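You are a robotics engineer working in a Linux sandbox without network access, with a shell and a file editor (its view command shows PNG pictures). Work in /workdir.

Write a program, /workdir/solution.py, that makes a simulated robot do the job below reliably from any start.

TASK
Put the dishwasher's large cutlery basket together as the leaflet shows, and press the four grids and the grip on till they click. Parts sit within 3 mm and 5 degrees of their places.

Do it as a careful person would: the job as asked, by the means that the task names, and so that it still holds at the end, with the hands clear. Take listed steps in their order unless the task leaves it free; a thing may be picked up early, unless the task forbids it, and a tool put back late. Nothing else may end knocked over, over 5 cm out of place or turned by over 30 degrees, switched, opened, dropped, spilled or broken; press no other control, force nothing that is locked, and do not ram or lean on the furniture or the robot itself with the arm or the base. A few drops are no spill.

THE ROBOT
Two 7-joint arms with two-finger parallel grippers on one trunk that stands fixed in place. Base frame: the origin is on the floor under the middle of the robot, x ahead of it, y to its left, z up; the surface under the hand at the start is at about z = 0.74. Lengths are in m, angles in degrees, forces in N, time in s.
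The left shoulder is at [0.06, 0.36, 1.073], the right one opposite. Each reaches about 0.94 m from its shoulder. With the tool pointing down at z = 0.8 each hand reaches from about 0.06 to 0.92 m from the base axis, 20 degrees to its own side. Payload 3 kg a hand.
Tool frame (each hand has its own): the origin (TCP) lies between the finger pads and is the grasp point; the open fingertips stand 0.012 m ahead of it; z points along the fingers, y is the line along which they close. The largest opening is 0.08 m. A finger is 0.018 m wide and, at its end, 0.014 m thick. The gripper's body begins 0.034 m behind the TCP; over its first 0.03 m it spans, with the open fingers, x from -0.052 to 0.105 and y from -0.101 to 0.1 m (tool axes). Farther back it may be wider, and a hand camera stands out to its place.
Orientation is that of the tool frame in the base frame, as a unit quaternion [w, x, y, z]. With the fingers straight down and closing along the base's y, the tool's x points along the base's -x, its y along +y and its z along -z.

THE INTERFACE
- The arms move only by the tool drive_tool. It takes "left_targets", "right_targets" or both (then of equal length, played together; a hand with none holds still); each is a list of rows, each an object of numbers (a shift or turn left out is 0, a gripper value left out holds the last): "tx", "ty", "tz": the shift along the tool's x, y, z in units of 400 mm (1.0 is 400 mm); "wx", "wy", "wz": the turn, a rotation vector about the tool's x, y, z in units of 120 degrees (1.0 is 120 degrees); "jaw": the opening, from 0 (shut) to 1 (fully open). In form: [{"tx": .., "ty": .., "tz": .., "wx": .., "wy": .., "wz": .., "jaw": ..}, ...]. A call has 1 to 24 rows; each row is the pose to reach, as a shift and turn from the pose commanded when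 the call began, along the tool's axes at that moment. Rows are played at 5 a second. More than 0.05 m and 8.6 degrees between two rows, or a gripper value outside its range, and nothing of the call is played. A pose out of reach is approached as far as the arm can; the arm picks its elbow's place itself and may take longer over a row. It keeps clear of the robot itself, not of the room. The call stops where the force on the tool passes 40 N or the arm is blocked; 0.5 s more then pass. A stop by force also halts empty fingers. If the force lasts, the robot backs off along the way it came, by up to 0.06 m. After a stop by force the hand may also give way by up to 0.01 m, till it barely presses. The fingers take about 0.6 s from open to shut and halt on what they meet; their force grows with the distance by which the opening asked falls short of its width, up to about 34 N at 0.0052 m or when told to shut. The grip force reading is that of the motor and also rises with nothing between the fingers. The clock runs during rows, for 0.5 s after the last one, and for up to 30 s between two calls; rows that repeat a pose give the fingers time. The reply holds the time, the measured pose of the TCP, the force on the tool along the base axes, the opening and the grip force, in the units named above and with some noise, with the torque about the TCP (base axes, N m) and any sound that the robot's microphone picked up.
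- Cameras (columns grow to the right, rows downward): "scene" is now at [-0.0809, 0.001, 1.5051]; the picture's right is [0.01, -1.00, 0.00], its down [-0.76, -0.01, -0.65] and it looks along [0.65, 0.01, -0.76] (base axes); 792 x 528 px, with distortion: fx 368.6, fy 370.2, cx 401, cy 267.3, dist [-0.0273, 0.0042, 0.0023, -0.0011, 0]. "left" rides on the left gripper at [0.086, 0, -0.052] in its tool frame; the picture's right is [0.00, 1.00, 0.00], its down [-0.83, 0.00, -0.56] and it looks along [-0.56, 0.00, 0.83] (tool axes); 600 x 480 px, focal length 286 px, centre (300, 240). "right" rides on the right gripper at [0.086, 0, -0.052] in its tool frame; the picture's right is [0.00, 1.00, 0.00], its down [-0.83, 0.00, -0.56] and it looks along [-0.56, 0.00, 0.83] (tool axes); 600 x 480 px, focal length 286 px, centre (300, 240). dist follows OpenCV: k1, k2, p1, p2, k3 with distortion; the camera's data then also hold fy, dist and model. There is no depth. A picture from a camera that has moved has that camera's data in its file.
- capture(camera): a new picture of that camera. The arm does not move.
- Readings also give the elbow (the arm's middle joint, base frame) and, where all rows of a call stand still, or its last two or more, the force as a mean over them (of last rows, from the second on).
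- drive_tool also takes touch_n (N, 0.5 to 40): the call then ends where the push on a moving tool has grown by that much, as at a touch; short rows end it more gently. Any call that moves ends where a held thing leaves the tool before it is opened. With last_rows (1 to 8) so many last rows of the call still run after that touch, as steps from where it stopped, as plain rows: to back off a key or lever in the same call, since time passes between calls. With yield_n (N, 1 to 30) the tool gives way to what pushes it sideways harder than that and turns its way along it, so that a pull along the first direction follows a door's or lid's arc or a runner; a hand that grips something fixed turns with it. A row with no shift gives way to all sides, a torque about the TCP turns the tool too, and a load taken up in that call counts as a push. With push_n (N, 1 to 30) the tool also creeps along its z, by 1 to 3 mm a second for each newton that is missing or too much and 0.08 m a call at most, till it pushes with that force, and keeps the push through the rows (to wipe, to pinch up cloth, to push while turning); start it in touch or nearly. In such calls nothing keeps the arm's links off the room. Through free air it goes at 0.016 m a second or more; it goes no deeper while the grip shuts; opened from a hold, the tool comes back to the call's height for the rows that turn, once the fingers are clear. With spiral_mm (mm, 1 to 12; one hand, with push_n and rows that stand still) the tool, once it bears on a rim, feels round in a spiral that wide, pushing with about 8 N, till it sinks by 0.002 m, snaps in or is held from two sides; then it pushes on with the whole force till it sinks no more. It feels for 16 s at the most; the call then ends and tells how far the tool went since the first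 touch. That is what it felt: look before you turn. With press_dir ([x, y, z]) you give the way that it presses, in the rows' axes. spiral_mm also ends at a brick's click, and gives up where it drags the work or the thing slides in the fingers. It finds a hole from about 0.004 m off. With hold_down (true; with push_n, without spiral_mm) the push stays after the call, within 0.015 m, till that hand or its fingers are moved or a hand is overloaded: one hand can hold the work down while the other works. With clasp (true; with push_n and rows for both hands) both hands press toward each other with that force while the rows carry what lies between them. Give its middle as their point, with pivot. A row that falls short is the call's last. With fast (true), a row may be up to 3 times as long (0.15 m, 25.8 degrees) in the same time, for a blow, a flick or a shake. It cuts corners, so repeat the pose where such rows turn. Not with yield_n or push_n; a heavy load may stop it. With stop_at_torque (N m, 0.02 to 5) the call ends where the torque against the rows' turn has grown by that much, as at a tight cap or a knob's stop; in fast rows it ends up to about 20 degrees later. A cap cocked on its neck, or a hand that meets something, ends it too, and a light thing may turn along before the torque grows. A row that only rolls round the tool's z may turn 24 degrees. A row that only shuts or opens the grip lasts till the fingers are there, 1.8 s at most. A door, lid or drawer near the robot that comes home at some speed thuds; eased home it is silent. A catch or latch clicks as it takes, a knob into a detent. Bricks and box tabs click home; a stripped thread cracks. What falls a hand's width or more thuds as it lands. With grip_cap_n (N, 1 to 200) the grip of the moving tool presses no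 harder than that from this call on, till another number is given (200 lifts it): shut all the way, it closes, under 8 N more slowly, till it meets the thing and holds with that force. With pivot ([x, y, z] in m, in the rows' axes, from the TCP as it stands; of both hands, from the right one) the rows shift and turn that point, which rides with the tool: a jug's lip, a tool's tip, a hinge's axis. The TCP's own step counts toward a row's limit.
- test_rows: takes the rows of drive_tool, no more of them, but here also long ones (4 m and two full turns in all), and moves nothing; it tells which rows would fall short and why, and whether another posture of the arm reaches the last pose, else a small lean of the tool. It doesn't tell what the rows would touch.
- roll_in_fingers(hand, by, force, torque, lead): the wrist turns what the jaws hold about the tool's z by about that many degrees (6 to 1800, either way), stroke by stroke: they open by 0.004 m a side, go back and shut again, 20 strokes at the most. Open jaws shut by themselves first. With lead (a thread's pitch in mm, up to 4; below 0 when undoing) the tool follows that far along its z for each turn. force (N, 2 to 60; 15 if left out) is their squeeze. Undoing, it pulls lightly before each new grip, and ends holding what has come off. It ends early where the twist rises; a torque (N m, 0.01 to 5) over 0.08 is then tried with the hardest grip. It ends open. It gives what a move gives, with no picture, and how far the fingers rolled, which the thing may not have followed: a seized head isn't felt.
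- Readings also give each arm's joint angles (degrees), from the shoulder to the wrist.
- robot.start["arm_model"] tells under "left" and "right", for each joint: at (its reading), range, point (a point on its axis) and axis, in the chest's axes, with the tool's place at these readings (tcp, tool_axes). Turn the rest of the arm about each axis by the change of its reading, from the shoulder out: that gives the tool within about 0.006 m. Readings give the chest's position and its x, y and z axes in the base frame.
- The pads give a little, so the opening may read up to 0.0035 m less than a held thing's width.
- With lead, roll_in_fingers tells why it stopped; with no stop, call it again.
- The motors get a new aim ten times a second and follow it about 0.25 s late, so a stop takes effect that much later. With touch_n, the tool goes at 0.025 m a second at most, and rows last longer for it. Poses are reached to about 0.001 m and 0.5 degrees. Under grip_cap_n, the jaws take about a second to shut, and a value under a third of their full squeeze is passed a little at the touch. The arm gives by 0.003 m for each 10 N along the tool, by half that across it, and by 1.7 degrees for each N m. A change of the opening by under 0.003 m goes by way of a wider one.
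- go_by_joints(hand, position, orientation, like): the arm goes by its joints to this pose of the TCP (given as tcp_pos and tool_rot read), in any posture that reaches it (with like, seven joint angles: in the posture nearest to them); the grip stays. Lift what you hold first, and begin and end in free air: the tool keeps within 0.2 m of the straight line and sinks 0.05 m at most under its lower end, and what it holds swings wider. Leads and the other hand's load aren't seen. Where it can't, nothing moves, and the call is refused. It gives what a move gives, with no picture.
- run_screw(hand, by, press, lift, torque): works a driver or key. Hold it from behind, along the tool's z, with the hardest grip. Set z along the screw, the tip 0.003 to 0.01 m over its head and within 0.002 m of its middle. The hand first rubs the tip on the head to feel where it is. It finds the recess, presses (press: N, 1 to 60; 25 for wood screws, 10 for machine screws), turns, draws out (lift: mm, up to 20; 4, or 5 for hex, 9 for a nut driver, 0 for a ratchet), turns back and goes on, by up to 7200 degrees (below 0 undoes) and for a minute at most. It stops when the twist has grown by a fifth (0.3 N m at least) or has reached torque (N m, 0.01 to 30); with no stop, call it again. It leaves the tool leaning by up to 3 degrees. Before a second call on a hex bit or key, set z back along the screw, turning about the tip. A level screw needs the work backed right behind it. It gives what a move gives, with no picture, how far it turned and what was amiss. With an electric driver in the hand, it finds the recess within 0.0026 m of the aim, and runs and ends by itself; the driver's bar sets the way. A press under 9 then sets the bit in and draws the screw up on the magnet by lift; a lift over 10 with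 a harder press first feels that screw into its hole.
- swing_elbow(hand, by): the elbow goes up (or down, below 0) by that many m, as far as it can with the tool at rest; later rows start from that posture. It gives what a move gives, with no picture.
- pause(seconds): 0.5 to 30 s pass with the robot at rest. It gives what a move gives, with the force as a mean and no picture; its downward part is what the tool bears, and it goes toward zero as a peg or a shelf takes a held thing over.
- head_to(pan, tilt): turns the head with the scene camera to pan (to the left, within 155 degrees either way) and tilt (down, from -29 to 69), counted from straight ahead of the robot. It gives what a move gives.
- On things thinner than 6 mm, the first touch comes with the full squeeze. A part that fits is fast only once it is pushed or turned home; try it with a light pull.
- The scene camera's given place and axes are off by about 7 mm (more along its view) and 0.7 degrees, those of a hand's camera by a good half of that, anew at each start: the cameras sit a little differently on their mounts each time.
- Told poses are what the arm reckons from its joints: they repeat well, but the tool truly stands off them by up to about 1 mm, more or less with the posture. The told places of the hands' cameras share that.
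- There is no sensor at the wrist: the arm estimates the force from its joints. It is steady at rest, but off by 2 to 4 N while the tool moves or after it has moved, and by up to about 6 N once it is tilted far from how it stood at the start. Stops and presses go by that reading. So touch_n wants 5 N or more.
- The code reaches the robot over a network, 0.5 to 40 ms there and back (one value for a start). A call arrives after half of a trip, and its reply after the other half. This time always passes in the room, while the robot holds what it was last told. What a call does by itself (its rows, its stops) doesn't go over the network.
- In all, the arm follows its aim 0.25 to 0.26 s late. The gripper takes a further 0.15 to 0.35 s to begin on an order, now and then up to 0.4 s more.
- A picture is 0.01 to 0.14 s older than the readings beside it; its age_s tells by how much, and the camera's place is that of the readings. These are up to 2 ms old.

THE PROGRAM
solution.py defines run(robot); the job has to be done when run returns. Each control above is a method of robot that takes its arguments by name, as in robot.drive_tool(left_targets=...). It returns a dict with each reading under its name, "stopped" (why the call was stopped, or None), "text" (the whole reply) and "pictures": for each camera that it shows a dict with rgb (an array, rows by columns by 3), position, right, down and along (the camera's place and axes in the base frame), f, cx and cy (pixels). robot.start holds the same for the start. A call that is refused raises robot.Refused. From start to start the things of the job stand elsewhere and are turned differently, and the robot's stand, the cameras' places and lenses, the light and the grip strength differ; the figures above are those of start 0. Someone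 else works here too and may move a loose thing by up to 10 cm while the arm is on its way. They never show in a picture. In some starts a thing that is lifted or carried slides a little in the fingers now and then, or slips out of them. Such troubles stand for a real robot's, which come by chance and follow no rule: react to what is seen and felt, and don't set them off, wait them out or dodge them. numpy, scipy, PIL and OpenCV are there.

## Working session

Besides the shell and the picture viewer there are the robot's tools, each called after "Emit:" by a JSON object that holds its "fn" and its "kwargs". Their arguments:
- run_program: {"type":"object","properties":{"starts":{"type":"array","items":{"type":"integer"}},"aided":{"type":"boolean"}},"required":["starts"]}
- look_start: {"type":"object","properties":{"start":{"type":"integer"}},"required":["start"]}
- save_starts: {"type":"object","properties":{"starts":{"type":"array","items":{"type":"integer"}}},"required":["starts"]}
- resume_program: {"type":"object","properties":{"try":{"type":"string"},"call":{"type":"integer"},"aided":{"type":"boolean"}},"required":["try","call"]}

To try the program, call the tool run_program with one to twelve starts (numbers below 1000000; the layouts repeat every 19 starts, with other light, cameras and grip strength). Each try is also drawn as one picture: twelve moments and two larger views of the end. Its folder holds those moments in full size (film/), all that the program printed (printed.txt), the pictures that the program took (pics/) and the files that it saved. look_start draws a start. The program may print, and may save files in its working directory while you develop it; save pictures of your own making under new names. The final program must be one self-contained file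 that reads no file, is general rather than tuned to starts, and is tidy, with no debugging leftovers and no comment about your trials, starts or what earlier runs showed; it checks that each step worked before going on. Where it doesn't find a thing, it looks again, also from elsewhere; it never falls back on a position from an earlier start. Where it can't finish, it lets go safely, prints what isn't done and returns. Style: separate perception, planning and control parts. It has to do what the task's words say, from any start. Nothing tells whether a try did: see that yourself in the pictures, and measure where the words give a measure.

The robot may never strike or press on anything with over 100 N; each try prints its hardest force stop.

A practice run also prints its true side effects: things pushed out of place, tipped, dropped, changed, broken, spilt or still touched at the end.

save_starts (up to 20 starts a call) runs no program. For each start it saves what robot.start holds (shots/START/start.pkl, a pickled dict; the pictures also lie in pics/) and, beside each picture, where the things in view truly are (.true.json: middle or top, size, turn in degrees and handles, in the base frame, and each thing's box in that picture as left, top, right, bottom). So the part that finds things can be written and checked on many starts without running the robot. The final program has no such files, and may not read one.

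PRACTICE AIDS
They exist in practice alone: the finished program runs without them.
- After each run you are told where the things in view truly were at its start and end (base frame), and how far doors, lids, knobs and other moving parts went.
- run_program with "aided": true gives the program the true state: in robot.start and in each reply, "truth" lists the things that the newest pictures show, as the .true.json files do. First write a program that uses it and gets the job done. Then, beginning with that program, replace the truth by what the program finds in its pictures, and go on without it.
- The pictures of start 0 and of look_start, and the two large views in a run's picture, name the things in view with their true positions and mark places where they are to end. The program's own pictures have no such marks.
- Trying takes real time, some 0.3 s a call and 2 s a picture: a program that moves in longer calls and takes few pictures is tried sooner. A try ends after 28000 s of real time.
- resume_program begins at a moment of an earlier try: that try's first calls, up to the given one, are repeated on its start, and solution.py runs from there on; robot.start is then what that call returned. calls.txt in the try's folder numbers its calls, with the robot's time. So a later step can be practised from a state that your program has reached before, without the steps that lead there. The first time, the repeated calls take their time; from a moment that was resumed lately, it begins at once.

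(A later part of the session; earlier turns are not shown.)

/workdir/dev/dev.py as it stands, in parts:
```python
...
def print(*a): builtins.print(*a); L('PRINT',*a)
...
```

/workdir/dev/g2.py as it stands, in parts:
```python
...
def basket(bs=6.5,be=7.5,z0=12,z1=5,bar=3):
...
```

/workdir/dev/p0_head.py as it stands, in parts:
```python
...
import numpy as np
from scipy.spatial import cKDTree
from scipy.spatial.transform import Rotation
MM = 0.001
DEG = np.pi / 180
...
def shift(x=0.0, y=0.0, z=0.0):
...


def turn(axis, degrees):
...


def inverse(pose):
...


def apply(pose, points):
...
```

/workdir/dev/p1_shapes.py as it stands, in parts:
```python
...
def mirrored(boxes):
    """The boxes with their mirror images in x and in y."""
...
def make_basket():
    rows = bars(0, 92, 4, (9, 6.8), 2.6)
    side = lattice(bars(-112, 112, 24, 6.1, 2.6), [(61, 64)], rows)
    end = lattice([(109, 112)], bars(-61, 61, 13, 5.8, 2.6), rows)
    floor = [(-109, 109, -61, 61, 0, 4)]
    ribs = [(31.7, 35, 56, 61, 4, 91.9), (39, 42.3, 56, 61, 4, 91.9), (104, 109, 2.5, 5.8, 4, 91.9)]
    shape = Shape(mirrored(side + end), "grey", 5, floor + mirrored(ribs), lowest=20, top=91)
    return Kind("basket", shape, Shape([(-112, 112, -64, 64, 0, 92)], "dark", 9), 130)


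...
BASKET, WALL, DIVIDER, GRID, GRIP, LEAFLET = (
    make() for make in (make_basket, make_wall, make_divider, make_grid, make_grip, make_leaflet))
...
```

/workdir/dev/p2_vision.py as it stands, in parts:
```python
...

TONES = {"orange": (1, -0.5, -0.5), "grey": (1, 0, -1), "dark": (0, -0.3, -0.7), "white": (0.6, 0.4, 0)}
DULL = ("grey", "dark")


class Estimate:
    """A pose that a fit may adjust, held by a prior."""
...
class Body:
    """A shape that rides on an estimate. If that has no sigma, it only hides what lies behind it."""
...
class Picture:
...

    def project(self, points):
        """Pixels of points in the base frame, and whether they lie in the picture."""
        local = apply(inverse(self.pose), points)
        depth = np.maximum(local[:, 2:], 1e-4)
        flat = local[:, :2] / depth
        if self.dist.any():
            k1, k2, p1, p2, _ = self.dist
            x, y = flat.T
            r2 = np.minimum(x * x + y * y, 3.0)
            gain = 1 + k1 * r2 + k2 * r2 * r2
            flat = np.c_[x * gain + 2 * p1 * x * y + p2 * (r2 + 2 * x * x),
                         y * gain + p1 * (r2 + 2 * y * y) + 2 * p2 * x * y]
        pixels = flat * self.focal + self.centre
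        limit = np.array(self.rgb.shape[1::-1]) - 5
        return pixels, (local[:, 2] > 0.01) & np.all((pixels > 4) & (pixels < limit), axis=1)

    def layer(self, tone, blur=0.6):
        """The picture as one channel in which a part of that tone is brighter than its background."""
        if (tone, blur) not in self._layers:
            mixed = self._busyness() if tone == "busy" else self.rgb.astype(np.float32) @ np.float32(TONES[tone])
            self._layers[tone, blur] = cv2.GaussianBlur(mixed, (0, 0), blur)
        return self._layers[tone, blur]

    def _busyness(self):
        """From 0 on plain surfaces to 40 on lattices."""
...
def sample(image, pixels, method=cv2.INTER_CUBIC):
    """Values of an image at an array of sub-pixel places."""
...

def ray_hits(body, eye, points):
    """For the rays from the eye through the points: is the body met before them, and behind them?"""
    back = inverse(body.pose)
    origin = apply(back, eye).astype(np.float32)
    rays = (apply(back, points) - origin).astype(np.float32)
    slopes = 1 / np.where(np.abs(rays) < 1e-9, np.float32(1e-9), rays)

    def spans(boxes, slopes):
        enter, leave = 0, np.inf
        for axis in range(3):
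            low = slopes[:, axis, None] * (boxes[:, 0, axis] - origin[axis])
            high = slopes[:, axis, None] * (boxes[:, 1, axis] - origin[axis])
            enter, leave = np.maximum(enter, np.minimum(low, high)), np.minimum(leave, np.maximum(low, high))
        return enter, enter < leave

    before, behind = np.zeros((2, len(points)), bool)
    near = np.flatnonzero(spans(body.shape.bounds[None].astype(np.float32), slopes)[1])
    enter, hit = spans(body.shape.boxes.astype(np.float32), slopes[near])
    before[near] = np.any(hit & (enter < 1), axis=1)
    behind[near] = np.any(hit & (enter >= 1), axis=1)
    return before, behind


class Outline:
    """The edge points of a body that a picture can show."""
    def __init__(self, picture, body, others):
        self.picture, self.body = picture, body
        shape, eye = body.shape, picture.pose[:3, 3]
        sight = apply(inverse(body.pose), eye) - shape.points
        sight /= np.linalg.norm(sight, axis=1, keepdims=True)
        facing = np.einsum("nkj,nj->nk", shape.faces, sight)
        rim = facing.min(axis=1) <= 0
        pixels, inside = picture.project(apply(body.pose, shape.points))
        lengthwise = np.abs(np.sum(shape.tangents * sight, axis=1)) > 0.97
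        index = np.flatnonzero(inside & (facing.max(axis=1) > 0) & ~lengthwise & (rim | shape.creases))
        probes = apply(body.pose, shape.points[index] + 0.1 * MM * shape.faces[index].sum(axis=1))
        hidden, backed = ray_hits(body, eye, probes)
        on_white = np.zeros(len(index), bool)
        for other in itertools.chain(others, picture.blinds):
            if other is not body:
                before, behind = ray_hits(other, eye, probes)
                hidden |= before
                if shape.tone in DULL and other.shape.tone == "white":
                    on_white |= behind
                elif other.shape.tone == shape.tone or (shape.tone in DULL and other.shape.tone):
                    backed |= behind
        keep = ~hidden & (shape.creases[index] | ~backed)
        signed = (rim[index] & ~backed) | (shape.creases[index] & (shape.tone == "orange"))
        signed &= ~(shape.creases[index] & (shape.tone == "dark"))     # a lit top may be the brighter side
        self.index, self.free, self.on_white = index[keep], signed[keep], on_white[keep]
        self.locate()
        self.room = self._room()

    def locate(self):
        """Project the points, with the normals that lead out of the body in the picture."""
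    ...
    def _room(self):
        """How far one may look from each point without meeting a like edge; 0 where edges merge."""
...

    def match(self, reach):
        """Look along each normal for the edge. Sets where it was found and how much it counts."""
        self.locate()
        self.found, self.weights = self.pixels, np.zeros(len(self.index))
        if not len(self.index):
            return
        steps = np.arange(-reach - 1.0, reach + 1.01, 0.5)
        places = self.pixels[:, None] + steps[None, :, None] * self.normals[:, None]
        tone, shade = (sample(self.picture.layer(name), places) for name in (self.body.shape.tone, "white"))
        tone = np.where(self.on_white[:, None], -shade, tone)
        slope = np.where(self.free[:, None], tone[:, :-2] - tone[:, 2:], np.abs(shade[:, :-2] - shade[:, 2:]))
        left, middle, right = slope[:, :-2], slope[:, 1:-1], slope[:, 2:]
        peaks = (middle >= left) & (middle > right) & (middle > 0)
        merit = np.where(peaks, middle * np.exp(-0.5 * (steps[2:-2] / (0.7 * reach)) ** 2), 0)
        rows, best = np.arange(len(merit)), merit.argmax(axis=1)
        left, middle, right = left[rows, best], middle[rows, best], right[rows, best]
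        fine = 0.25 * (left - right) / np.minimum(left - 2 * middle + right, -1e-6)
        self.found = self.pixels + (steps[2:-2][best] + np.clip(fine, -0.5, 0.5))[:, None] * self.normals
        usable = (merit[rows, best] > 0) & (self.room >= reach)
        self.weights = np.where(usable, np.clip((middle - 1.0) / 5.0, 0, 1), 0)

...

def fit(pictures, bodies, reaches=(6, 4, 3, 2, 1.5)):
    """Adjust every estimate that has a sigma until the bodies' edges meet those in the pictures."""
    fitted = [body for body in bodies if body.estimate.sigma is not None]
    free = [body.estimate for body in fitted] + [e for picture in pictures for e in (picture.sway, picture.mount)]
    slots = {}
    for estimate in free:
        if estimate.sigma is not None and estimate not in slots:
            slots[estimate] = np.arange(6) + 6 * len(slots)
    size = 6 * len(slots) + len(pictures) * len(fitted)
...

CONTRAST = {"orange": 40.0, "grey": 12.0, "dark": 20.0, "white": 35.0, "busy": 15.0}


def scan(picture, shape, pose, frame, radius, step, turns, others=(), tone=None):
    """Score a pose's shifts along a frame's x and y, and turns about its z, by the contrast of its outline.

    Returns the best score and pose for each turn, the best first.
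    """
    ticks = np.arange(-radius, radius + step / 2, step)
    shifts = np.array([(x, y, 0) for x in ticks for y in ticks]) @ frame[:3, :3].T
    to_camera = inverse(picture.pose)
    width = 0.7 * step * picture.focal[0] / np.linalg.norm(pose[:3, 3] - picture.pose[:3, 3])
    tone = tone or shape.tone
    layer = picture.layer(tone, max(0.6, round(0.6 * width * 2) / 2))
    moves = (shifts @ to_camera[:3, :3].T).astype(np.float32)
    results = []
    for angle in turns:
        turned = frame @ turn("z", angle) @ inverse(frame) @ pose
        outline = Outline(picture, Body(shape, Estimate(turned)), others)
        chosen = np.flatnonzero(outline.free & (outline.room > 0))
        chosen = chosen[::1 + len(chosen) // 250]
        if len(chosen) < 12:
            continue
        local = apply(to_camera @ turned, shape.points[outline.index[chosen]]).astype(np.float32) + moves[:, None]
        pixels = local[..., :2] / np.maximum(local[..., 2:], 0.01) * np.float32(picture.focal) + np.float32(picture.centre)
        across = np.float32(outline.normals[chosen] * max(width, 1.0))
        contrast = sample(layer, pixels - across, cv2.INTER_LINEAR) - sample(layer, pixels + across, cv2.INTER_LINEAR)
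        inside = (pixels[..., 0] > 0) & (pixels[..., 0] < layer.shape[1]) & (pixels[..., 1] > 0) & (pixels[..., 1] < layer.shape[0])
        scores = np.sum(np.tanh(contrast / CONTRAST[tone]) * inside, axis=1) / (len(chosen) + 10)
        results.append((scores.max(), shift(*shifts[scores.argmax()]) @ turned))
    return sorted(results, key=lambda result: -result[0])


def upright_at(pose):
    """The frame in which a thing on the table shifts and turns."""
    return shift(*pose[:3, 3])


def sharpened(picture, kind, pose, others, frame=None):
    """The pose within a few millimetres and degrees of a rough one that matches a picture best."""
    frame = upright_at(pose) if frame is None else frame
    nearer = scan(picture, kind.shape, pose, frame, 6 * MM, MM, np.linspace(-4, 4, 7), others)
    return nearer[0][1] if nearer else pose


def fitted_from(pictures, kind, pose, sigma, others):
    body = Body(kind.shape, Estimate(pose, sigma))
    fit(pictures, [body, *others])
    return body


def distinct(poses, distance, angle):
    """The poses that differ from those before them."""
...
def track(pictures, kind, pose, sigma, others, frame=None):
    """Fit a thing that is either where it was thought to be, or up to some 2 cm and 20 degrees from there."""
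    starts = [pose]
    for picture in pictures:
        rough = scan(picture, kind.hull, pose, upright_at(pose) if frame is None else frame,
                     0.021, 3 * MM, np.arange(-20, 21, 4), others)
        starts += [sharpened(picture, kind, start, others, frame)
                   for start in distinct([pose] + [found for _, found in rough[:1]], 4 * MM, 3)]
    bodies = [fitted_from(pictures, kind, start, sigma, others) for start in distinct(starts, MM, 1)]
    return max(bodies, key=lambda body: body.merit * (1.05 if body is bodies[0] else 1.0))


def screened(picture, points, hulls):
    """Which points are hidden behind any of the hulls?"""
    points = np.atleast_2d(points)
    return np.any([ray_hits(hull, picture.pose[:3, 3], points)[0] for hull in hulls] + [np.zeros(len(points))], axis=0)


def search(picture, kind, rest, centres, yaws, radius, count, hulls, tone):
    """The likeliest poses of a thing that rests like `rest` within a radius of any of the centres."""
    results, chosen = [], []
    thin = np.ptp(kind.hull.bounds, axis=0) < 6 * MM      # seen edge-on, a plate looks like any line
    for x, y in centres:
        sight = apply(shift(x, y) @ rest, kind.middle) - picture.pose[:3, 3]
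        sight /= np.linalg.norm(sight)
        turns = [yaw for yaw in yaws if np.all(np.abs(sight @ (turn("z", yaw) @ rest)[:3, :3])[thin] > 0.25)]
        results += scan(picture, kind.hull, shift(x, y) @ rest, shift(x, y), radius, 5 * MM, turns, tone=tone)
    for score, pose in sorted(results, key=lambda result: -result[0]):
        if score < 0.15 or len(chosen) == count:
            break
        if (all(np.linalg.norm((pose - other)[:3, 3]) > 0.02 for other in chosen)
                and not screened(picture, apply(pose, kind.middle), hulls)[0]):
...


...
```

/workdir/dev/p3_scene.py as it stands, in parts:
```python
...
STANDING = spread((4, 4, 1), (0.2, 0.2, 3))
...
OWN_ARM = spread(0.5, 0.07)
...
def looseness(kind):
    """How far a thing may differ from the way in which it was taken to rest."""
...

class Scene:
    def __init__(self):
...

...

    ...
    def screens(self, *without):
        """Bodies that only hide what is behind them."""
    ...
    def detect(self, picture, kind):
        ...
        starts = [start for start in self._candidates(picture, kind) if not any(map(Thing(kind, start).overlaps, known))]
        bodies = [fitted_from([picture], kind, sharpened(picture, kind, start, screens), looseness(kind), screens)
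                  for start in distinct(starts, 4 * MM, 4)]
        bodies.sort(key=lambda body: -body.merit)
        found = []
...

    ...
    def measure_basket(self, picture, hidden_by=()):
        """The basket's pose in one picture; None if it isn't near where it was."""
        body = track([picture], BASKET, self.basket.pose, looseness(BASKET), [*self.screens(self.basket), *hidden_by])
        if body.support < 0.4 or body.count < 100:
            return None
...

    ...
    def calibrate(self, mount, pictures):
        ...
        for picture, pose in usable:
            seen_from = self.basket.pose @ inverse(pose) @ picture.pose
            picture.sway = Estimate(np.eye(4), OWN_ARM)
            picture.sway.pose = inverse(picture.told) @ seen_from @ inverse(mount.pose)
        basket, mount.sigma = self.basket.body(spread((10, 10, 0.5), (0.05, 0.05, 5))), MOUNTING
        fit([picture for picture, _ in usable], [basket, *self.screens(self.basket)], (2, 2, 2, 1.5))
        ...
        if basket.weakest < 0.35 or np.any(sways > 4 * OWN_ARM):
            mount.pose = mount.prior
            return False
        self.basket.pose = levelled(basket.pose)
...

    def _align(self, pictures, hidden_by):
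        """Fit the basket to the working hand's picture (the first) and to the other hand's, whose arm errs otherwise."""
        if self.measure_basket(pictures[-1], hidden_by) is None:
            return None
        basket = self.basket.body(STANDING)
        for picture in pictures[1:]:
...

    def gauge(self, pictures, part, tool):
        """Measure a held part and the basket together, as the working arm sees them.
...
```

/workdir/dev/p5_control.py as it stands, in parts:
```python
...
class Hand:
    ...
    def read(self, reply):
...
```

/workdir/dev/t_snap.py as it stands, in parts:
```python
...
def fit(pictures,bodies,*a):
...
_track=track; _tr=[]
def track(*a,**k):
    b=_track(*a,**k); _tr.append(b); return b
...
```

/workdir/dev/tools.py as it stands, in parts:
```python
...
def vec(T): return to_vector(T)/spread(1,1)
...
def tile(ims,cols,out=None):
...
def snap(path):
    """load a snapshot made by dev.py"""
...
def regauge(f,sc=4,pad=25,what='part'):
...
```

```bash
cd /workdir/dev; python3 - <<'E'
import re
s=open('p2_vision.py').read()
s=s.replace('''TONES = {"orange": (1, -0.5, -0.5), "grey": (1, 0, -1), "dark": (0, -0.3, -0.7), "white": (0.6, 0.4, 0)}
DULL = ("grey", "dark")
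''','''TONES = {"orange": (1, -0.5, -0.5), "dark": (0, -0.3, -0.7), "white": (0.6, 0.4, 0)}
PATCH = 20      # pixels; over so small a patch a part stands out from its background in one way
''')
s=s.replace('''        """The picture as one channel in which a part of that tone is brighter than its background."""
        if (tone, blur) not in self._layers:
            mixed = self._busyness() if tone == "busy" else self.rgb.astype(np.float32) @ np.float32(TONES[tone])
            self._layers[tone, blur] = cv2.GaussianBlur(mixed, (0, 0), blur)
''','''        """The picture as one channel in which things of that tone are bright; for no tone, in colour."""
        if (tone, blur) not in self._layers:
            mixed = self._busyness() if tone == "busy" else self.rgb.astype(np.float32)
            mixed = mixed @ np.float32(TONES[tone]) if tone in TONES else mixed
            self._layers[tone, blur] = cv2.GaussianBlur(mixed, (0, 0), blur)
''')
s=s.replace('''        on_white = np.zeros(len(index), bool)
        for other in itertools.chain(others, picture.blinds):
            if other is not body:
                before, behind = ray_hits(other, eye, probes)
                hidden |= before
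                if shape.tone in DULL and other.shape.tone == "white":
                    on_white |= behind
                elif other.shape.tone == shape.tone or (shape.tone in DULL and other.shape.tone):
                    backed |= behind
        keep = ~hidden & (shape.creases[index] | ~backed)
        signed = (rim[index] & ~backed) | (shape.creases[index] & (shape.tone == "orange"))
        signed &= ~(shape.creases[index] & (shape.tone == "dark"))     # a lit top may be the brighter side
        self.index, self.free, self.on_white = index[keep], signed[keep], on_white[keep]
        self.locate()
        self.room = self._room()
''','''        for other in itertools.chain(others, picture.blinds):
            if other is not body:
                before, behind = ray_hits(other, eye, probes)
                hidden |= before
                backed |= behind & (other.shape.tone == shape.tone)
        keep = ~hidden & (shape.creases[index] | ~backed)
        self.index, self.free = index[keep], ((rim[index] & ~backed) | (shape.tone == "orange"))[keep]
        self.locate()
        self.room = self._room()
        sorts = np.c_[self.pixels // PATCH, shape.outward[self.index] * shape.creases[self.index, None], self.free]
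        self.patches = np.unique(sorts, axis=0, return_inverse=True)[1].ravel()
''')
s=s.replace('''        tone, shade = (sample(self.picture.layer(name), places) for name in (self.body.shape.tone, "white"))
        tone = np.where(self.on_white[:, None], -shade, tone)
        slope = np.where(self.free[:, None], tone[:, :-2] - tone[:, 2:], np.abs(shade[:, :-2] - shade[:, 2:]))
''','''        profile = np.einsum("nsc,nc->ns", sample(self.picture.layer(None), places), self._hues())
        slope = profile[:, :-2] - profile[:, 2:]
''')
s=s.replace('''    def match(self, reach):''','''    def _hues(self):
        """For each point, the mix of colours in which the body is brighter than what lies next to it there."""
        if self.body.shape.tone == "orange":
            return np.tile(TONES["orange"], (len(self.index), 1))
        sums = np.zeros((len(self.index), 3))
        np.add.at(sums, self.patches, contrasts(self.picture, None, self.pixels[None], self.normals, 1.0)[0])
        return (0.7 * sums / (np.linalg.norm(sums, axis=1, keepdims=True) + 0.1))[self.patches]

    def match(self, reach):''')
s=s.replace('''def ray_hits(body''','''def contrasts(picture, tone, pixels, normals, width):
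    """The steps in tone or colour across edge points, inward, levelling off at 1."""
    layer, across = picture.layer(tone, max(0.6, round(1.2 * width) / 2 * (width > 1))), normals * max(width, 1.0)
    steps = sample(layer, pixels - across, cv2.INTER_LINEAR) - sample(layer, pixels + across, cv2.INTER_LINEAR)
    steps = steps.reshape(*pixels.shape[:2], -1) / CONTRAST[tone]
    return steps / np.sqrt(1 + np.einsum("snc,snc->sn", steps, steps))[..., None]


def ray_hits(body''')
s=s.replace('''CONTRAST = {"orange": 40.0, "grey": 12.0, "dark": 20.0, "white": 35.0, "busy": 15.0}


''','')
s=s.replace('PATCH = 20 ','''CONTRAST = {"orange": 35.0, "dark": 18.0, "white": 30.0, "busy": 13.0, None: 25.0}
PATCH = 20 ''')
a=s.index('def scan('); b=s.index('def upright_at')
s=s[:a]+'''def outline_scores(picture, shape, pose, shifts, step, others, tone):
    """How well a shape's edges show at each of some shifts of a pose: their summed contrast, and their number."""
    outline = Outline(picture, Body(shape, Estimate(pose)), others)
    chosen = np.flatnonzero((outline.room > 0) & (outline.free | (tone is None)))
    thinning = 1 + len(chosen) // (250 if tone else 500)
    chosen = chosen[np.argsort(outline.patches[chosen], kind="stable")][::thinning]
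    if len(chosen) < 12:
        return np.zeros(len(shifts)), 0
    to_camera = inverse(picture.pose)
    local = np.float32(apply(to_camera @ pose, shape.points[outline.index[chosen]]))
    width = 0.7 * step * picture.focal[0] / np.linalg.norm(local.mean(axis=0))
    local = local + np.float32(shifts @ to_camera[:3, :3].T)[:, None]
    pixels = local[..., :2] / np.maximum(local[..., 2:], 0.01) * np.float32(picture.focal) + np.float32(picture.centre)
    steps = contrasts(picture, tone, pixels, np.float32(outline.normals[chosen]), width)
    if tone:
        return steps.sum(axis=(1, 2)), len(chosen)
    patches = np.add.reduceat(steps, np.flatnonzero(np.diff(outline.patches[chosen], prepend=-1)), axis=1)
    return np.linalg.norm(patches, axis=2).sum(axis=1), len(chosen)


def scan(pictures, shape, pose, frame, radius, step, turns, others=(), tone=None, heights=(0,)):
    """Try a pose's shifts along a frame's axes and turns about its z. Returns the peaks of the score, best first."""
    ticks = np.arange(-radius, radius + step / 2, step)
    grid = np.stack(np.meshgrid(ticks, ticks, heights), axis=-1) @ frame[:3, :3].T
    results = []
    for angle in turns:
        turned = frame @ turn("z", angle) @ inverse(frame) @ pose
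        sums, counts = zip(*(outline_scores(picture, shape, turned, grid.reshape(-1, 3), step, others, tone)
                             for picture in pictures))
        scores = sum(sums).reshape(grid.shape[:3]) / (sum(counts) + 10)
        peaks = scores == maximum_filter(scores, 3)
        results += [(scores[peaks][k], shift(*grid[peaks][k]) @ turned) for k in np.argsort(-scores[peaks])[:2]]
    return sorted(results, key=lambda result: -result[0])


'''+s[b:]
a=s.index('def sharpened('); b=s.index('def fitted_from')
s=s[:a]+'''def likely_poses(pictures, kind, pose, others, radius, angle, frame=None, heights=(0,)):
    """The poses within a radius and an angle of a rough one at which the pictures show the most of a thing."""
    count = int(np.ceil(angle * DEG * np.linalg.norm(np.ptp(kind.hull.bounds, axis=0)) / (5 * MM)))
    peaks = scan(pictures, kind.shape, pose, upright_at(pose) if frame is None else frame, radius, 1.25 * MM,
                 np.linspace(-angle, angle, 2 * count + 1), others, "orange" if kind.clicks else None, heights)
    return distinct([found for _, found in peaks[:20]], 3 * MM, 3)


'''+s[b:]
s=s.replace('''    fit(pictures, [body, *others])
    return body''','''    fit(pictures, [body, *others], (6, 4, 3, 2, 1.5) if kind.clicks else (2, 2, 2, 1.5, 1.5))
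    return body''').replace('def fit(pictures, bodies, reaches=(6, 4, 3, 2, 1.5)):','def fit(pictures, bodies, reaches=(2, 2, 2, 1.5, 1.5)):')
a=s.index('def track('); b=s.index('def screened')
s=s[:a]+'''def track(pictures, kind, pose, sigma, others, frame=None, heights=(0,)):
    """Fit a thing that is either where it was thought to be, or up to some 2 cm and 20 degrees from there."""
    starts = [pose, *likely_poses(pictures, kind, pose, others, 7.5 * MM, 4, frame, heights)[:2],
              *likely_poses(pictures, kind, pose, others, 20 * MM, 8 if kind is BASKET else 20, frame)[:2]]
    bodies = [fitted_from(pictures, kind, start, sigma, others) for start in distinct(starts, MM, 1)]
    return max(bodies, key=lambda body: body.merit * (1.05 if body is bodies[0] else 1.0))


'''+s[b:]
s=s.replace("results += scan(picture, kind.hull,","results += scan([picture], kind.hull,")
open('p2_vision.py','w').write(s)
s=open('p0_head.py').read()
s=s.replace("from scipy.spatial import","from scipy.ndimage import maximum_filter\nfrom scipy.spatial import",1)
open('p0_head.py','w').write(s)
s=open('p1_shapes.py').read()
s=s.replace('mirrored(side + end), "grey"','mirrored(side + end), "dark"')
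open('p1_shapes.py','w').write(s)
s=open('p3_scene.py').read()
s=s.replace('''        bodies = [fitted_from([picture], kind, sharpened(picture, kind, start, screens), looseness(kind), screens)
                  for start in distinct(starts, 4 * MM, 4)]
''','''        starts = [pose for start in distinct(starts, 4 * MM, 4)
                  for pose in likely_poses([picture], kind, start, screens, 7.5 * MM, 4, heights=depths(picture))[:1]]
        bodies = [fitted_from([picture], kind, start, looseness(kind), screens) for start in starts]
''')
s=s.replace('''        body = track([picture], BASKET, self.basket.pose, looseness(BASKET), [*self.screens(self.basket), *hidden_by])
''','''        others = [*self.screens(self.basket), *hidden_by]
        body = track([picture], BASKET, self.basket.pose, looseness(BASKET), others, heights=depths(picture))
''')
s=s.replace('''class Scene:''','''def depths(picture):
    """The heights above their true ones at which things may seem to stand in a picture."""
    return np.arange(-9, 10, 3) * MM if picture.mount.error is None else (0,)


class Scene:''')
s=s.replace("            mount.pose = mount.prior\n","            mount.pose, mount.error = mount.prior, None\n")
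open('p3_scene.py','w').write(s)
E
export OMP_NUM_THREADS=1 OPENBLAS_NUM_THREADS=1
(python3 t_snap.py gauge 014_start1 014_start12 > /tmp/a.txt 2>&1 & python3 t_snap.py calibrate 014_start10 014_start12 014_start1 013_start0 >/tmp/b.txt 2>&1; wait); cut -c1-220 /tmp/a.txt /tmp/b.txt
```

```text
_start1 042 3.0s True le wall 0.83/0.82/1569 0.93/0.69/623 moved [ 0.3  0.2  0.2] rel err [ 0.4  0.8 -0.3 -0.3]
_start1 063 1.7s True divider 0.82/0.82/2013 0.86/0.78/220 moved [ 0.6 -1.6 -0.1] rel err [-0.0 -0.2 -0.0  0.1]
_start1 082 2.1s True divider 0.85/0.83/1931 0.89/0.83/436 moved [ 0.1 -1.3 -0.1] rel err [ 0.0  1.2 -0.6 -0.6]
_start1 088 1.9s True divider 0.86/0.84/1875 0.74/0.67/274 moved [-2.7 -0.2 -0.9] rel err [ 0.3  0.4 -0.1  0.3]
_start1 094 1.9s True divider 0.54/0.39/1177 0.66/0.59/253 moved [-0.4  0.9 -4.7] rel err [-1.2  2.4  1.3  0.7]
_start1 097 2.0s True divider 0.86/0.85/1861 0.78/0.65/381 moved [-3.5 -0.7 -0.1] rel err [ 0.2  0.3  0.2 -0.1]
_start1 103 2.0s True divider 0.86/0.85/1863 0.80/0.68/402 moved [-3.4 -0.6  0.1] rel err [-0.1  0.6  0.3 -0.1]
_start1 121 2.1s True divider 0.78/0.76/2005 0.84/0.78/425 moved [-0.3 -0.1  0.1] rel err [-0.1  0.1 -0.4 -0.3]
_start1 141 2.1s True divider 0.83/0.82/2039 0.86/0.78/451 moved [ 0.6 -0.7 -1.1] rel err [ 0.4 -0.3 -0.5 -0.6]
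_start1 147 2.0s True divider 0.85/0.83/1982 0.61/0.56/216 moved [-1.0 -0.7  0.9] rel err [-3.8 -0.6 -0.1  0.8]
_start1 153 2.0s True divider 0.84/0.83/1991 0.73/0.60/341 moved [-1.5 -0.1  2.2] rel err [-3.0 -1.1 -0.3 -0.5]
_start1 159 2.1s True divider 0.85/0.83/1958 0.67/0.62/235 moved [-0.8 -0.7 -0.0] rel err [-3.5 -0.3 -0.5  0.9]
_start1 165 2.1s True divider 0.82/0.80/2037 0.88/0.82/457 moved [ 4.5 -0.2 -0.5] rel err [ 0.3 -1.3 -0.3 -0.5]
_start1 171 1.9s True divider 0.85/0.84/2009 0.63/0.56/226 moved [-0.7 -0.5  0.9] rel err [-3.2  0.1  0.1  0.6]
_start1 177 2.0s True divider 0.84/0.82/1996 0.66/0.60/246 moved [-0.0 -0.6  0.2] rel err [-3.6  0.1 -0.9  0.3]
_start1 183 2.1s True divider 0.84/0.81/1966 0.74/0.58/356 moved [ 0.3 -1.8  0.0] rel err [-2.7 -1.0 -1.5 -0.5]
_start1 207 1.7s True grid 0.82/0.77/1169 0.83/0.81/286 moved [ 1.2 -5.1 -1.3] rel err [-0.1 -0.1 -1.5 -0.4]
_start1 210 1.7s True grid 0.79/0.73/1125 0.80/0.78/264 moved [-0.2  0.5  0.5] rel err [-0.3  0.1 -1.6  0.1]
_start1 227 1.6s True grid 0.80/0.80/802 0.82/0.67/294 moved [ 0.9 -3.6  0.8] rel err [-0.0  0.0 -1.7  0.3]
_start1 244 1.7s True grid 0.84/0.79/1041 0.66/0.53/234 moved [ 0.6  0.5 -0.6] rel err [-0.8 -0.9 -0.9  0.1]
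_start1 263 1.6s True grid 0.81/0.76/589 0.56/0.56/215 moved [-0.6  0.5  0.3] rel err [ 0.4 -0.0 -1.4 -0.3]
_start1 296 1.2s True grip 0.71/0.61/784 0.73/0.60/76 moved [-0.7 -0.7 -0.0] rel err [-1.7 -0.4 -0.8 -0.1]
start12 038 3.2s True le wall 0.85/0.82/1264 0.84/0.34/473 moved [-1.9  0.2  0.1] rel err [-0.1 -0.4  0.6 -0.4]
start12 057 1.6s True divider 0.82/0.80/1032 0.88/0.88/242 moved [ 1.7  2.0 -0.3] rel err [ 0.9  1.3  1.2 -0.2]
start12 064 1.6s True divider 0.80/0.76/749 0.75/0.74/174 moved [ 6.8  0.6 -2.1] rel err [ 0.6  1.6  1.5 -0.2]
start12 069 1.8s True divider 0.56/0.47/698 0.81/0.81/206 moved [ 5.1 -0.2 -1.7] rel err [-0.6 -3.1  0.3  0.1]
start12 075 1.7s True divider 0.67/0.57/741 0.93/0.93/303 moved [ 5.1 -0.8 -1.7] rel err [ 1.6  2.3  2.0 -0.1]
start12 081 2.0s True divider 0.50/0.37/590 0.86/0.87/213 moved [ 5.2  3.2 -1.8] rel err [ 2.4  7.4  3.3  0.6]
start10 011 6.1s True [ 2.0 -2.3  7.7 -0.2 -0.2 -0.3] | 0.61/0.61/706 0.71/0.71/1034 0.74/0.74/1053 0.78/0.78/897 | 0.71/0.62/3746 [-0.6 -0.3  0.0 -0.2]
start10 024 5.8s True [ 0.9 -2.3  7.7 -0.2  0.0 -0.6] | 0.66/0.66/778 0.71/0.71/1032 0.75/0.75/1074 0.76/0.76/910 | 0.72/0.65/3816 [-0.4 -0.3  0.0  0.1]
start10 035 5.7s True [ 0.5 -1.9  7.6 -0.3  0.1 -0.6] | 0.55/0.55/567 0.73/0.73/1024 0.73/0.73/1045 0.81/0.81/883 | 0.72/0.62/3614 [-0.4 -0.3  0.0  0.3]
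start10 047 6.0s True [ 0.9 -1.8  7.5 -0.2  0.0 -0.5] | 0.67/0.67/774 0.70/0.70/1018 0.75/0.75/1058 0.80/0.80/895 | 0.72/0.67/3766 [-0.5 -0.5  0.0  0.1]
start12 014 5.0s True [ 0.5  3.4 -6.9  0.3 -0.2 -0.0] | 0.82/0.82/552 0.89/0.89/700 0.76/0.76/581 0.80/0.80/708 | 0.84/0.81/2778 [-0.7  1.1  0.0  0.2]
start12 023 5.0s True [-0.7 -3.2 -1.8  0.2  0.4 -0.1] | 0.88/0.88/618 0.90/0.90/851 0.85/0.85/653 0.89/0.89/903 | 0.88/0.84/3124 [-0.4  0.2  0.0  0.3]
_start1 011 5.6s True [ 1.9 -1.7  2.8  0.5 -0.3  0.2] | 0.88/0.88/900 0.81/0.81/1193 0.84/0.84/1048 0.91/0.91/1404 | 0.86/0.82/4621 [ 1.0 -0.3  0.0 -0.0]
_start1 020 5.7s True [-1.5  0.3 -0.1  0.1  0.5  0.2] | 0.84/0.84/923 0.85/0.85/1228 0.87/0.87/1177 0.83/0.83/1326 | 0.85/0.83/4644 [-0.6 -0.7  0.0  0.1]
_start0 010 5.8s True [-0.5 -3.1 -1.9  0.4  0.1 -0.2] | 0.73/0.73/579 0.87/0.87/1039 0.75/0.75/1038 0.78/0.78/1089 | 0.79/0.73/3765 [-0.2  0.3  0.0  0.4]
_start0 019 5.1s True [ 3.3  3.0 -1.9 -0.1 -0.3  0.2] | 0.68/0.68/394 0.81/0.81/1329 0.85/0.85/867 0.86/0.86/1409 | 0.81/0.68/3927 [-0.8  0.4  0.0 -0.4]
```

```bash
cd /workdir/dev; cat > /tmp/b3.py <<'E'
__file__='/workdir/dev/x'; exec(open('/workdir/dev/tools.py').read())
_ff=fitted_from
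for f in sys.argv[1:]:
    _,S,pics,part,tool=snap(f); p0=part.pose; b0=S.basket.pose
    def fitted_from(pictures,kind,pose,*a):
        b=_ff(pictures,kind,pose,*a); r=p0 if kind is part.kind else b0
        print('  ',kind.name,vec(inverse(r)@pose),'->',vec(inverse(r)@b.pose),'%.2f/%.2f/%d'%(b.support,b.weakest,b.count)); return b
    print(f); S.gauge(pics,part,tool)
E
python3 /tmp/b3.py 014_start1/s147 014_start1/s153 014_start1/s094 014_start12/s069
```

```text
014_start1/s147
   basket [ 0.  0.  0.  0.  0. -0.] -> [1.09 0.46 0.32 0.06 0.02 0.08] 0.87/0.87/804
   basket [ 1.43  1.04  0.    0.    0.   -0.  ] -> [1.1  0.48 0.32 0.07 0.02 0.07] 0.87/0.87/809
   basket [-1.62 -2.28  0.    0.    0.   -0.  ] -> [ 1.86  0.96 -2.97  0.6  -0.78  0.06] 0.70/0.70/642
   divider [-0. -0.  0. -0.  0. -0.] -> [-0.87  0.4  -0.55 -0.05  0.96  0.58] 0.62/0.56/215
   divider [-0.85 -0.01  0.39 -0.03  4.    0.  ] -> [-0.36  0.17  0.41 -0.14  3.74  0.05] 0.53/0.46/188
   divider [-2.3  -0.02  0.59 -0.04  5.    0.  ] -> [-1.33  0.06  0.15 -0.19  3.67 -0.05] 0.50/0.42/177
014_start1/s153
   basket [-0. -0.  0.  0.  0.  0.] -> [ 1.31  0.2   0.25  0.05 -0.    0.07] 0.86/0.86/795
   basket [ 1.24 -0.19  0.    0.    0.    0.  ] -> [ 1.32  0.2   0.26  0.05 -0.01  0.07] 0.86/0.86/792
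   basket [ 0.66 -3.9   0.    0.    0.    2.  ] -> [ 0.31 -3.69  0.21 -0.19 -0.17  1.83] 0.55/0.55/496
   divider [-0.  0.  0.  0.  0.  0.] -> [-1.62 -0.39 -0.34 -0.13  2.07  0.13] 0.66/0.58/238
   divider [-1.67  0.    0.19  0.01  2.    0.  ] -> [-1.62 -0.42 -0.4  -0.13  2.09  0.09] 0.67/0.59/243
   divider [ 0.43 -0.   -0.02 -0.01 -2.   -0.  ] -> [-1.42 -0.64 -0.11 -0.18  1.91 -0.27] 0.69/0.62/263
   divider [ 7.52 -0.02 -1.48  0.01  2.5   0.  ] -> [ 8.1  -0.5  -0.96 -0.09  2.12 -0.52] 0.64/0.45/283
014_start1/s094
   basket [ 0. -0.  0.  0.  0. -0.] -> [ 3.78  1.34 -1.84  0.4  -0.68 -0.54] 0.74/0.74/544
   basket [ 2.47 -0.38  0.    0.    0.   -0.  ] -> [ 1.87 -0.56  0.15  0.06 -0.06  0.04] 0.84/0.84/616
   basket [ 0.28 -6.37  0.    0.    0.   -2.  ] -> [ 0.22 -6.64  0.17 -0.1   0.09 -1.79] 0.55/0.55/417
   divider [ 0.  0.  0. -0. -0. -0.] -> [ 0.01 -0.12  0.84  0.06 -1.74 -0.08] 0.57/0.44/216
   divider [-0.43  0.    1.43 -0.02 -4.    0.  ] -> [ 0.69 -0.26  1.84  0.08 -4.06  0.32] 0.61/0.51/233
   divider [-1.33  0.01  1.17 -0.    0.   -0.  ] -> [-0.22  0.23  1.56  0.09 -2.22 -0.73] 0.62/0.49/251
   divider [-0.13  0.    0.31 -0.03 -5.    0.  ] -> [-0.21 -0.55  0.7   0.03 -4.56  0.75] 0.64/0.56/247
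014_start12/s069
   basket [-0. -0.  0.  0.  0. -0.] -> [-2.5   0.26  0.16  0.19  0.23  0.06] 0.68/0.68/359
   basket [-0.24  2.78  0.    0.    0.    3.  ] -> [-2.21  4.17  1.39  0.18  0.41  2.56] 0.56/0.56/321
   basket [-3.03  2.54  0.    0.    0.   -1.  ] -> [-1.15  1.12 -0.88 -0.62  0.16 -0.61] 0.52/0.52/254
   basket [-1.62 -0.7   0.    0.    0.    5.  ] -> [-6.76  1.92  2.34  0.35  0.76  4.58] 0.55/0.55/318
   divider [ 0.  0.  0. -0. -0.  0.] -> [ 0.32 -0.1  -1.07 -0.46 -1.3   0.02] 0.51/0.51/136
   divider [ 5.78 -0.05 -0.16 -0.02 -2.    0.  ] -> [ 5.3   0.08 -0.77  0.07 -1.61 -0.56] 0.84/0.84/214
   divider [ 2.6  -0.02 -0.02  0.02  2.   -0.  ] -> [ 5.03 -0.12 -1.05 -0.07 -1.34 -0.31] 0.83/0.83/210
   divider [ 5.93 -0.05 -1.25 -0.02 -2.5   0.  ] -> [ 5.05 -0.16 -1.09 -0.07 -1.39 -0.36] 0.83/0.83/213
   divider [ 5.49 -0.04 18.9  -0.02 -2.5   0.  ] -> [ 4.5   0.08 19.29 -0.12 -1.13 -0.16] 0.73/0.77/137
```

```bash
cd /workdir/dev; python3 - <<'E'
s=open('p2_vision.py').read()
a=s.index('def outline_scores('); b=s.index('def upright_at')
s=s[:a]+'''def outline_scores(picture, shape, pose, shifts, step, others, tone):
    """How well a shape's edges show at each of some shifts of a pose, in a tone or in any colours."""
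    outline = Outline(picture, Body(shape, Estimate(pose)), others)
    chosen = np.flatnonzero((outline.room > 0) & (outline.free | (tone is None)))
    thinning = 1 + len(chosen) // (250 if tone else 800)
    chosen = chosen[np.argsort(outline.patches[chosen], kind="stable")][::thinning]
    if len(chosen) < 12:
        return np.zeros(len(shifts))
    to_camera = inverse(picture.pose)
    local = np.float32(apply(to_camera @ pose, shape.points[outline.index[chosen]]))
    width = 0.7 * step * picture.focal[0] / np.linalg.norm(local.mean(axis=0))
    local = local + np.float32(shifts @ to_camera[:3, :3].T)[:, None]
    pixels = local[..., :2] / np.maximum(local[..., 2:], 0.01) * np.float32(picture.focal) + np.float32(picture.centre)
    steps = contrasts(picture, tone, pixels, np.float32(outline.normals[chosen]), width)
    if tone is None:
        patches = np.add.reduceat(steps, np.flatnonzero(np.diff(outline.patches[chosen], prepend=-1)), axis=1)
        steps = np.linalg.norm(patches, axis=2, keepdims=True)
    return steps.sum(axis=(1, 2)) / (len(chosen) + 10)


def scan(picture, shape, pose, frame, radius, step, turns, others=(), tone=None, heights=(0,)):
    """Try a pose's shifts along a frame's axes and turns about its z. Returns the peaks of the score, best first."""
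    ticks = np.arange(-radius, radius + step / 2, step)
    grid = np.stack(np.meshgrid(ticks, ticks, heights), axis=-1) @ frame[:3, :3].T
    results = []
    for angle in turns:
        turned = frame @ turn("z", angle) @ inverse(frame) @ pose
        scores = outline_scores(picture, shape, turned, grid.reshape(-1, 3), step, others, tone).reshape(grid.shape[:3])
        peaks = (scores == maximum_filter(scores, 3)) & (scores > 0)
        results += [(scores[peaks][k], shift(*grid[peaks][k]) @ turned) for k in np.argsort(-scores[peaks])[:2]]
    return sorted(results, key=lambda result: -result[0])


'''+s[b:]
s=s.replace("def likely_poses(pictures,","def likely_poses(picture,").replace("at which the pictures show the most","at which a picture shows the most").replace("peaks = scan(pictures,","peaks = scan(picture,").replace("scan([picture], kind.hull","scan(picture, kind.hull")
a=s.index('    starts = [pose, *likely'); b=s.index('    bodies = [fitted_from(pictures, kind, start, sigma')
s=s[:a]+'''    starts = [pose]
    for picture in pictures:
        starts += likely_poses(picture, kind, pose, others, 7.5 * MM, 4, frame, heights)[:2]
        starts += likely_poses(picture, kind, pose, others, 20 * MM, 8 if kind is BASKET else 20, frame)[:2]
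'''+s[b:]
open('p2_vision.py','w').write(s)
s=open('p3_scene.py').read()
s=s.replace("likely_poses([picture],","likely_poses(picture,")
a=s.index('        if self.measure_basket(pictures[-1], hidden_by) is None:'); b=s.index('        basket = self.basket.body(STANDING)')
s=s[:a]+'''        seen = [self.measure_basket(picture, hidden_by) for picture in reversed(pictures)]
        if all(pose is None for pose in seen):
            return None
        if len(seen) == 2 and seen[0] is not None:
            pictures[1].shift_view(seen[0], self.basket.pose)
'''+s[b:]
s=s.replace('''            seen_from = self.basket.pose @ inverse(pose) @ picture.pose
            picture.sway = Estimate(np.eye(4), OWN_ARM)
            picture.sway.pose = inverse(picture.told) @ seen_from @ inverse(mount.pose)
''','''            picture.shift_view(pose, self.basket.pose)
            picture.sway.sigma = OWN_ARM
''')
open('p3_scene.py','w').write(s)
s=open('p2_vision.py').read()
s=s.replace('''    def project(self, points):''','''    def shift_view(self, seen, true):
        """Set the arm's error so that a thing that was seen at one pose shows at another."""
        self.sway.pose = inverse(self.told) @ true @ inverse(seen) @ self.told @ self.sway.pose

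    def project(self, points):''')
open('p2_vision.py','w').write(s)
E
export OMP_NUM_THREADS=1 OPENBLAS_NUM_THREADS=1
(python3 t_snap.py gauge 014_start1/s0 014_start1/s2 014_start12 > /tmp/a.txt 2>&1 & python3 t_snap.py gauge 014_start1/s1 013_start0 >/tmp/b.txt 2>&1; wait); cut -c1-220 /tmp/a.txt /tmp/b.txt
```

```text
_start1 042 5.1s True le wall 0.83/0.82/1570 0.93/0.67/622 moved [ 0.3  0.2  0.2] rel err [ 0.4  0.9 -0.3 -0.3]
_start1 063 3.7s True divider 0.82/0.82/2009 0.89/0.77/293 moved [ 0.6 -1.5 -0.1] rel err [ 0.0 -0.3  0.1 -0.2]
_start1 082 4.0s True divider 0.85/0.84/1945 0.90/0.85/440 moved [ 0.2 -1.2 -0.1] rel err [ 0.1  1.2 -0.5 -0.6]
_start1 088 3.8s True divider 0.86/0.84/1866 0.75/0.68/278 moved [-2.7 -0.2 -0.9] rel err [ 0.3  0.4 -0.2  0.3]
_start1 094 3.9s True divider 0.86/0.85/1886 0.78/0.63/388 moved [ 0.1 -0.2 -3.8] rel err [-0.3 -0.1 -0.1 -0.6]
_start1 097 3.9s True divider 0.85/0.85/1852 0.78/0.65/382 moved [-3.6 -0.6 -0.1] rel err [ 0.2  0.3  0.3 -0.1]
_start1 207 3.4s True grid 0.82/0.77/1166 0.81/0.81/279 moved [ 1.2 -5.1 -1.3] rel err [-0.1 -0.1 -1.5 -0.4]
_start1 210 3.3s True grid 0.79/0.74/1134 0.79/0.79/263 moved [-0.2  0.5  0.4] rel err [-0.3  0.1 -1.6  0.1]
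_start1 227 2.9s True grid 0.79/0.78/790 0.82/0.64/295 moved [ 0.9 -3.6  0.8] rel err [-0.0  0.0 -1.7  0.3]
_start1 244 3.2s True grid 0.84/0.79/1039 0.66/0.51/234 moved [ 0.6  0.5 -0.6] rel err [-0.8 -0.9 -0.9  0.1]
_start1 263 2.3s True grid 0.80/0.76/587 0.56/0.55/213 moved [-0.6  0.5  0.3] rel err [ 0.4  0.0 -1.4 -0.2]
_start1 296 2.6s True grip 0.75/0.66/810 0.80/0.67/88 moved [ 0.6 -0.8  1.1] rel err [-0.3 -0.5 -0.8  0.2]
start12 038 4.6s True le wall 0.84/0.80/1269 0.88/0.60/496 moved [-2.0  0.2  0.1] rel err [-0.1 -0.1  0.6 -0.3]
start12 057 3.1s True divider 0.82/0.80/1036 0.89/0.88/239 moved [ 2.2  2.5 -0.3] rel err [ 1.4  1.9  1.7 -0.1]
start12 064 2.6s True divider 0.79/0.75/750 0.73/0.74/170 moved [ 6.9  0.7 -2.1] rel err [ 0.7  1.7  1.6 -0.1]
start12 069 3.1s True divider 0.78/0.69/952 0.82/0.83/211 moved [ 5.8 -0.0 -1.6] rel err [ 0.4  0.9  0.8  0.7]
start12 075 3.2s True divider 0.81/0.80/912 0.93/0.93/297 moved [ 6.0  0.2 -1.7] rel err [ 0.6  0.9  1.2 -0.0]
start12 081 3.1s True divider 0.77/0.66/930 0.87/0.88/221 moved [ 5.3  0.9 -1.9] rel err [ 0.6  1.6  1.9 -0.5]
_start1 103 4.1s True divider 0.86/0.85/1860 0.80/0.67/401 moved [-3.4 -0.6  0.1] rel err [-0.1  0.6  0.4 -0.1]
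_start1 121 3.6s True divider 0.78/0.77/2014 0.84/0.78/425 moved [-0.3 -0.0  0.2] rel err [-0.1  0.1 -0.3 -0.3]
_start1 141 3.7s True divider 0.83/0.82/2040 0.86/0.79/447 moved [ 0.5 -0.5 -1.2] rel err [ 0.3 -0.3 -0.3 -0.6]
_start1 147 3.5s True divider 0.84/0.83/1980 0.70/0.66/245 moved [ 2.7 -0.7  0.5] rel err [-0.4 -0.9 -0.0  0.1]
_start1 153 3.5s True divider 0.85/0.83/1997 0.76/0.59/364 moved [ 2.5 -1.5  1.3] rel err [ 0.2 -1.0 -1.5 -0.5]
_start1 159 3.6s True divider 0.84/0.83/1957 0.67/0.62/235 moved [-0.8 -0.7 -0.0] rel err [-3.5 -0.3 -0.5  0.9]
_start1 165 3.9s True divider 0.82/0.80/2038 0.87/0.80/449 moved [ 4.5 -0.3 -0.8] rel err [ 0.1 -1.3 -0.4 -0.5]
_start1 171 3.7s True divider 0.85/0.84/2008 0.72/0.66/253 moved [ 3.1 -0.6  0.2] rel err [-0.0  0.0  0.1  0.4]
_start1 177 3.5s True divider 0.84/0.82/1982 0.77/0.69/300 moved [ 3.8  0.2 -0.4] rel err [-0.2 -0.2 -0.0 -0.5]
_start1 183 3.5s True divider 0.84/0.81/1961 0.74/0.59/357 moved [ 0.3 -1.8  0.0] rel err [-2.7 -1.0 -1.4 -0.5]
_start0 091 4.5s True le wall 0.78/0.77/1483 0.84/0.22/492 moved [ 0.6  0.9  0.4] rel err [ 0.1 -0.6 -1.8 -0.0]
_start0 124 3.3s True divider 0.80/0.80/1950 0.77/0.73/241 moved [ 0.6  0.5 -0.4] rel err [-1.6 -0.6 -0.0  0.3]
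_start0 143 3.3s True divider 0.80/0.69/1883 0.68/0.56/228 moved [ 1.5  0.5  0.5] rel err [ 0.8  0.5 -0.5 -0.2]
_start0 161 3.2s True divider 0.80/0.76/2019 0.68/0.60/218 moved [-0.0 -0.5  0.8] rel err [-0.4 -1.3 -0.5  1.0]
_start0 180 3.6s True divider 0.76/0.63/1868 0.68/0.66/254 moved [ 2.5  0.5  0.1] rel err [ 0.8  0.4 -1.3 -0.2]
_start0 204 3.3s True grid 0.81/0.73/1090 0.66/0.64/250 moved [ 0.4  0.1  0.2] rel err [ 0.6 -0.7 -1.5  0.4]
_start0 222 2.8s True grid 0.74/0.72/932 0.73/0.68/279 moved [ 0.3  0.3 -1.0] rel err [-0.1  0.2 -0.9  0.4]
_start0 240 2.5s True grid 0.77/0.62/670 0.73/0.56/254 moved [-0.2  1.1 -0.9] rel err [-0.2  0.3 -1.4  0.3]
_start0 256 2.5s True grid 0.67/0.57/575 0.62/0.57/200 moved [ 0.2 -0.5  0.3] rel err [ 0.7 -2.8 -3.5  0.4]
_start0 274 2.4s True grip 0.68/0.58/746 0.73/0.72/68 moved [-0.5  0.9 -0.0] rel err [ 0.4  0.0 -0.8  0.4]
```

```bash
cd /workdir/dev; python3 /tmp/b3.py 014_start1/s159 014_start1/s183 | grep -v basket; cat > /tmp/b4.py <<'E'
__file__='/workdir/dev/x'; exec(open('/workdir/dev/tools.py').read())
ims=[]
for f in sys.argv[1:]:
    im,S,part,tool,b=regauge(f,5,12); ims.append(im[-1])
tile(ims,4,'b4')
E
python3 /tmp/b4.py 014_start1/s159 014_start1/s183 014_start1/s171 013_start0/s124
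```

```text
014_start1/s159
   divider [0. 0. 0. 0. 0. 0.] -> [-0.63  0.71 -0.29  0.14 -0.01  0.49] 0.68/0.62/237
   divider [ 4.48  0.05 -6.16 -0.01  2.    0.01] -> [ 5.22  0.35 -6.66 -0.07  2.1  -0.6 ] 0.42/0.32/139
   divider [ 2.05  0.02 -1.13 -0.01  2.    0.01] -> [ 3.02  0.63 -0.29  0.11 -0.62  0.17] 0.68/0.62/234
   divider [ 4.98  0.06 -7.37 -0.02  2.5   0.01] -> [ 5.23  0.28 -6.66 -0.05  2.08 -0.73] 0.43/0.33/141
   divider [  6.24   0.09 -13.27  -0.03   5.     0.02] -> [  5.09   0.25 -13.59   0.02   5.96  -0.1 ] 0.36/0.34/118
   divider [ 0.02 -0.    1.25  0.   -0.    0.  ] -> [-0.64  0.7  -0.08  0.13  0.02  0.48] 0.67/0.61/235
   divider [-2.1  -0.02  0.43 -0.03  4.    0.01] -> [-1.76  0.3   0.49 -0.01  2.95 -0.27] 0.55/0.47/187
   divider [ 1.46 -0.06 19.94  0.02 -2.5  -0.01] -> [-0.28  0.56 19.69  0.14 -1.09  0.21] 0.52/0.42/180
014_start1/s183
   divider [ 0. -0.  0. -0.  0. -0.] -> [ 0.22  0.02 -1.35 -0.07 -0.23  0.23] 0.69/0.61/254
   divider [ 4.49  0.01 -6.16 -0.    2.    0.  ] -> [ 5.94 -0.06 -6.75 -0.02  1.77 -0.35] 0.60/0.32/277
   divider [ 2.2  -0.01  7.46  0.   -4.   -0.01] -> [ 1.67  0.33  7.38 -0.1  -3.54  0.79] 0.46/0.35/173
   divider [ 5.38  0.02 -9.53 -0.   10.    0.02] -> [ 4.96 -0.26 -8.85 -0.01  9.91 -0.41] 0.51/0.30/234
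   divider [ 6.23  0.02 -8.63 -0.    2.5   0.  ] -> [ 6.25 -0.06 -7.65 -0.01  2.11 -0.37] 0.59/0.33/277
   divider [ 1.65  0.   -1.33  0.   -2.   -0.  ] -> [ 0.26  0.05 -1.61 -0.09 -0.35  0.31] 0.68/0.61/252
   divider [-0.43  0.   -1.09 -0.    2.    0.  ] -> [-0.63 -0.25 -1.13 -0.07  1.96 -0.4 ] 0.66/0.45/306
   divider [ 1.43 -0.04 18.68  0.   -2.5  -0.  ] -> [ 1.03 -0.22 18.33 -0.07 -2.02 -0.28] 0.57/0.53/214
```

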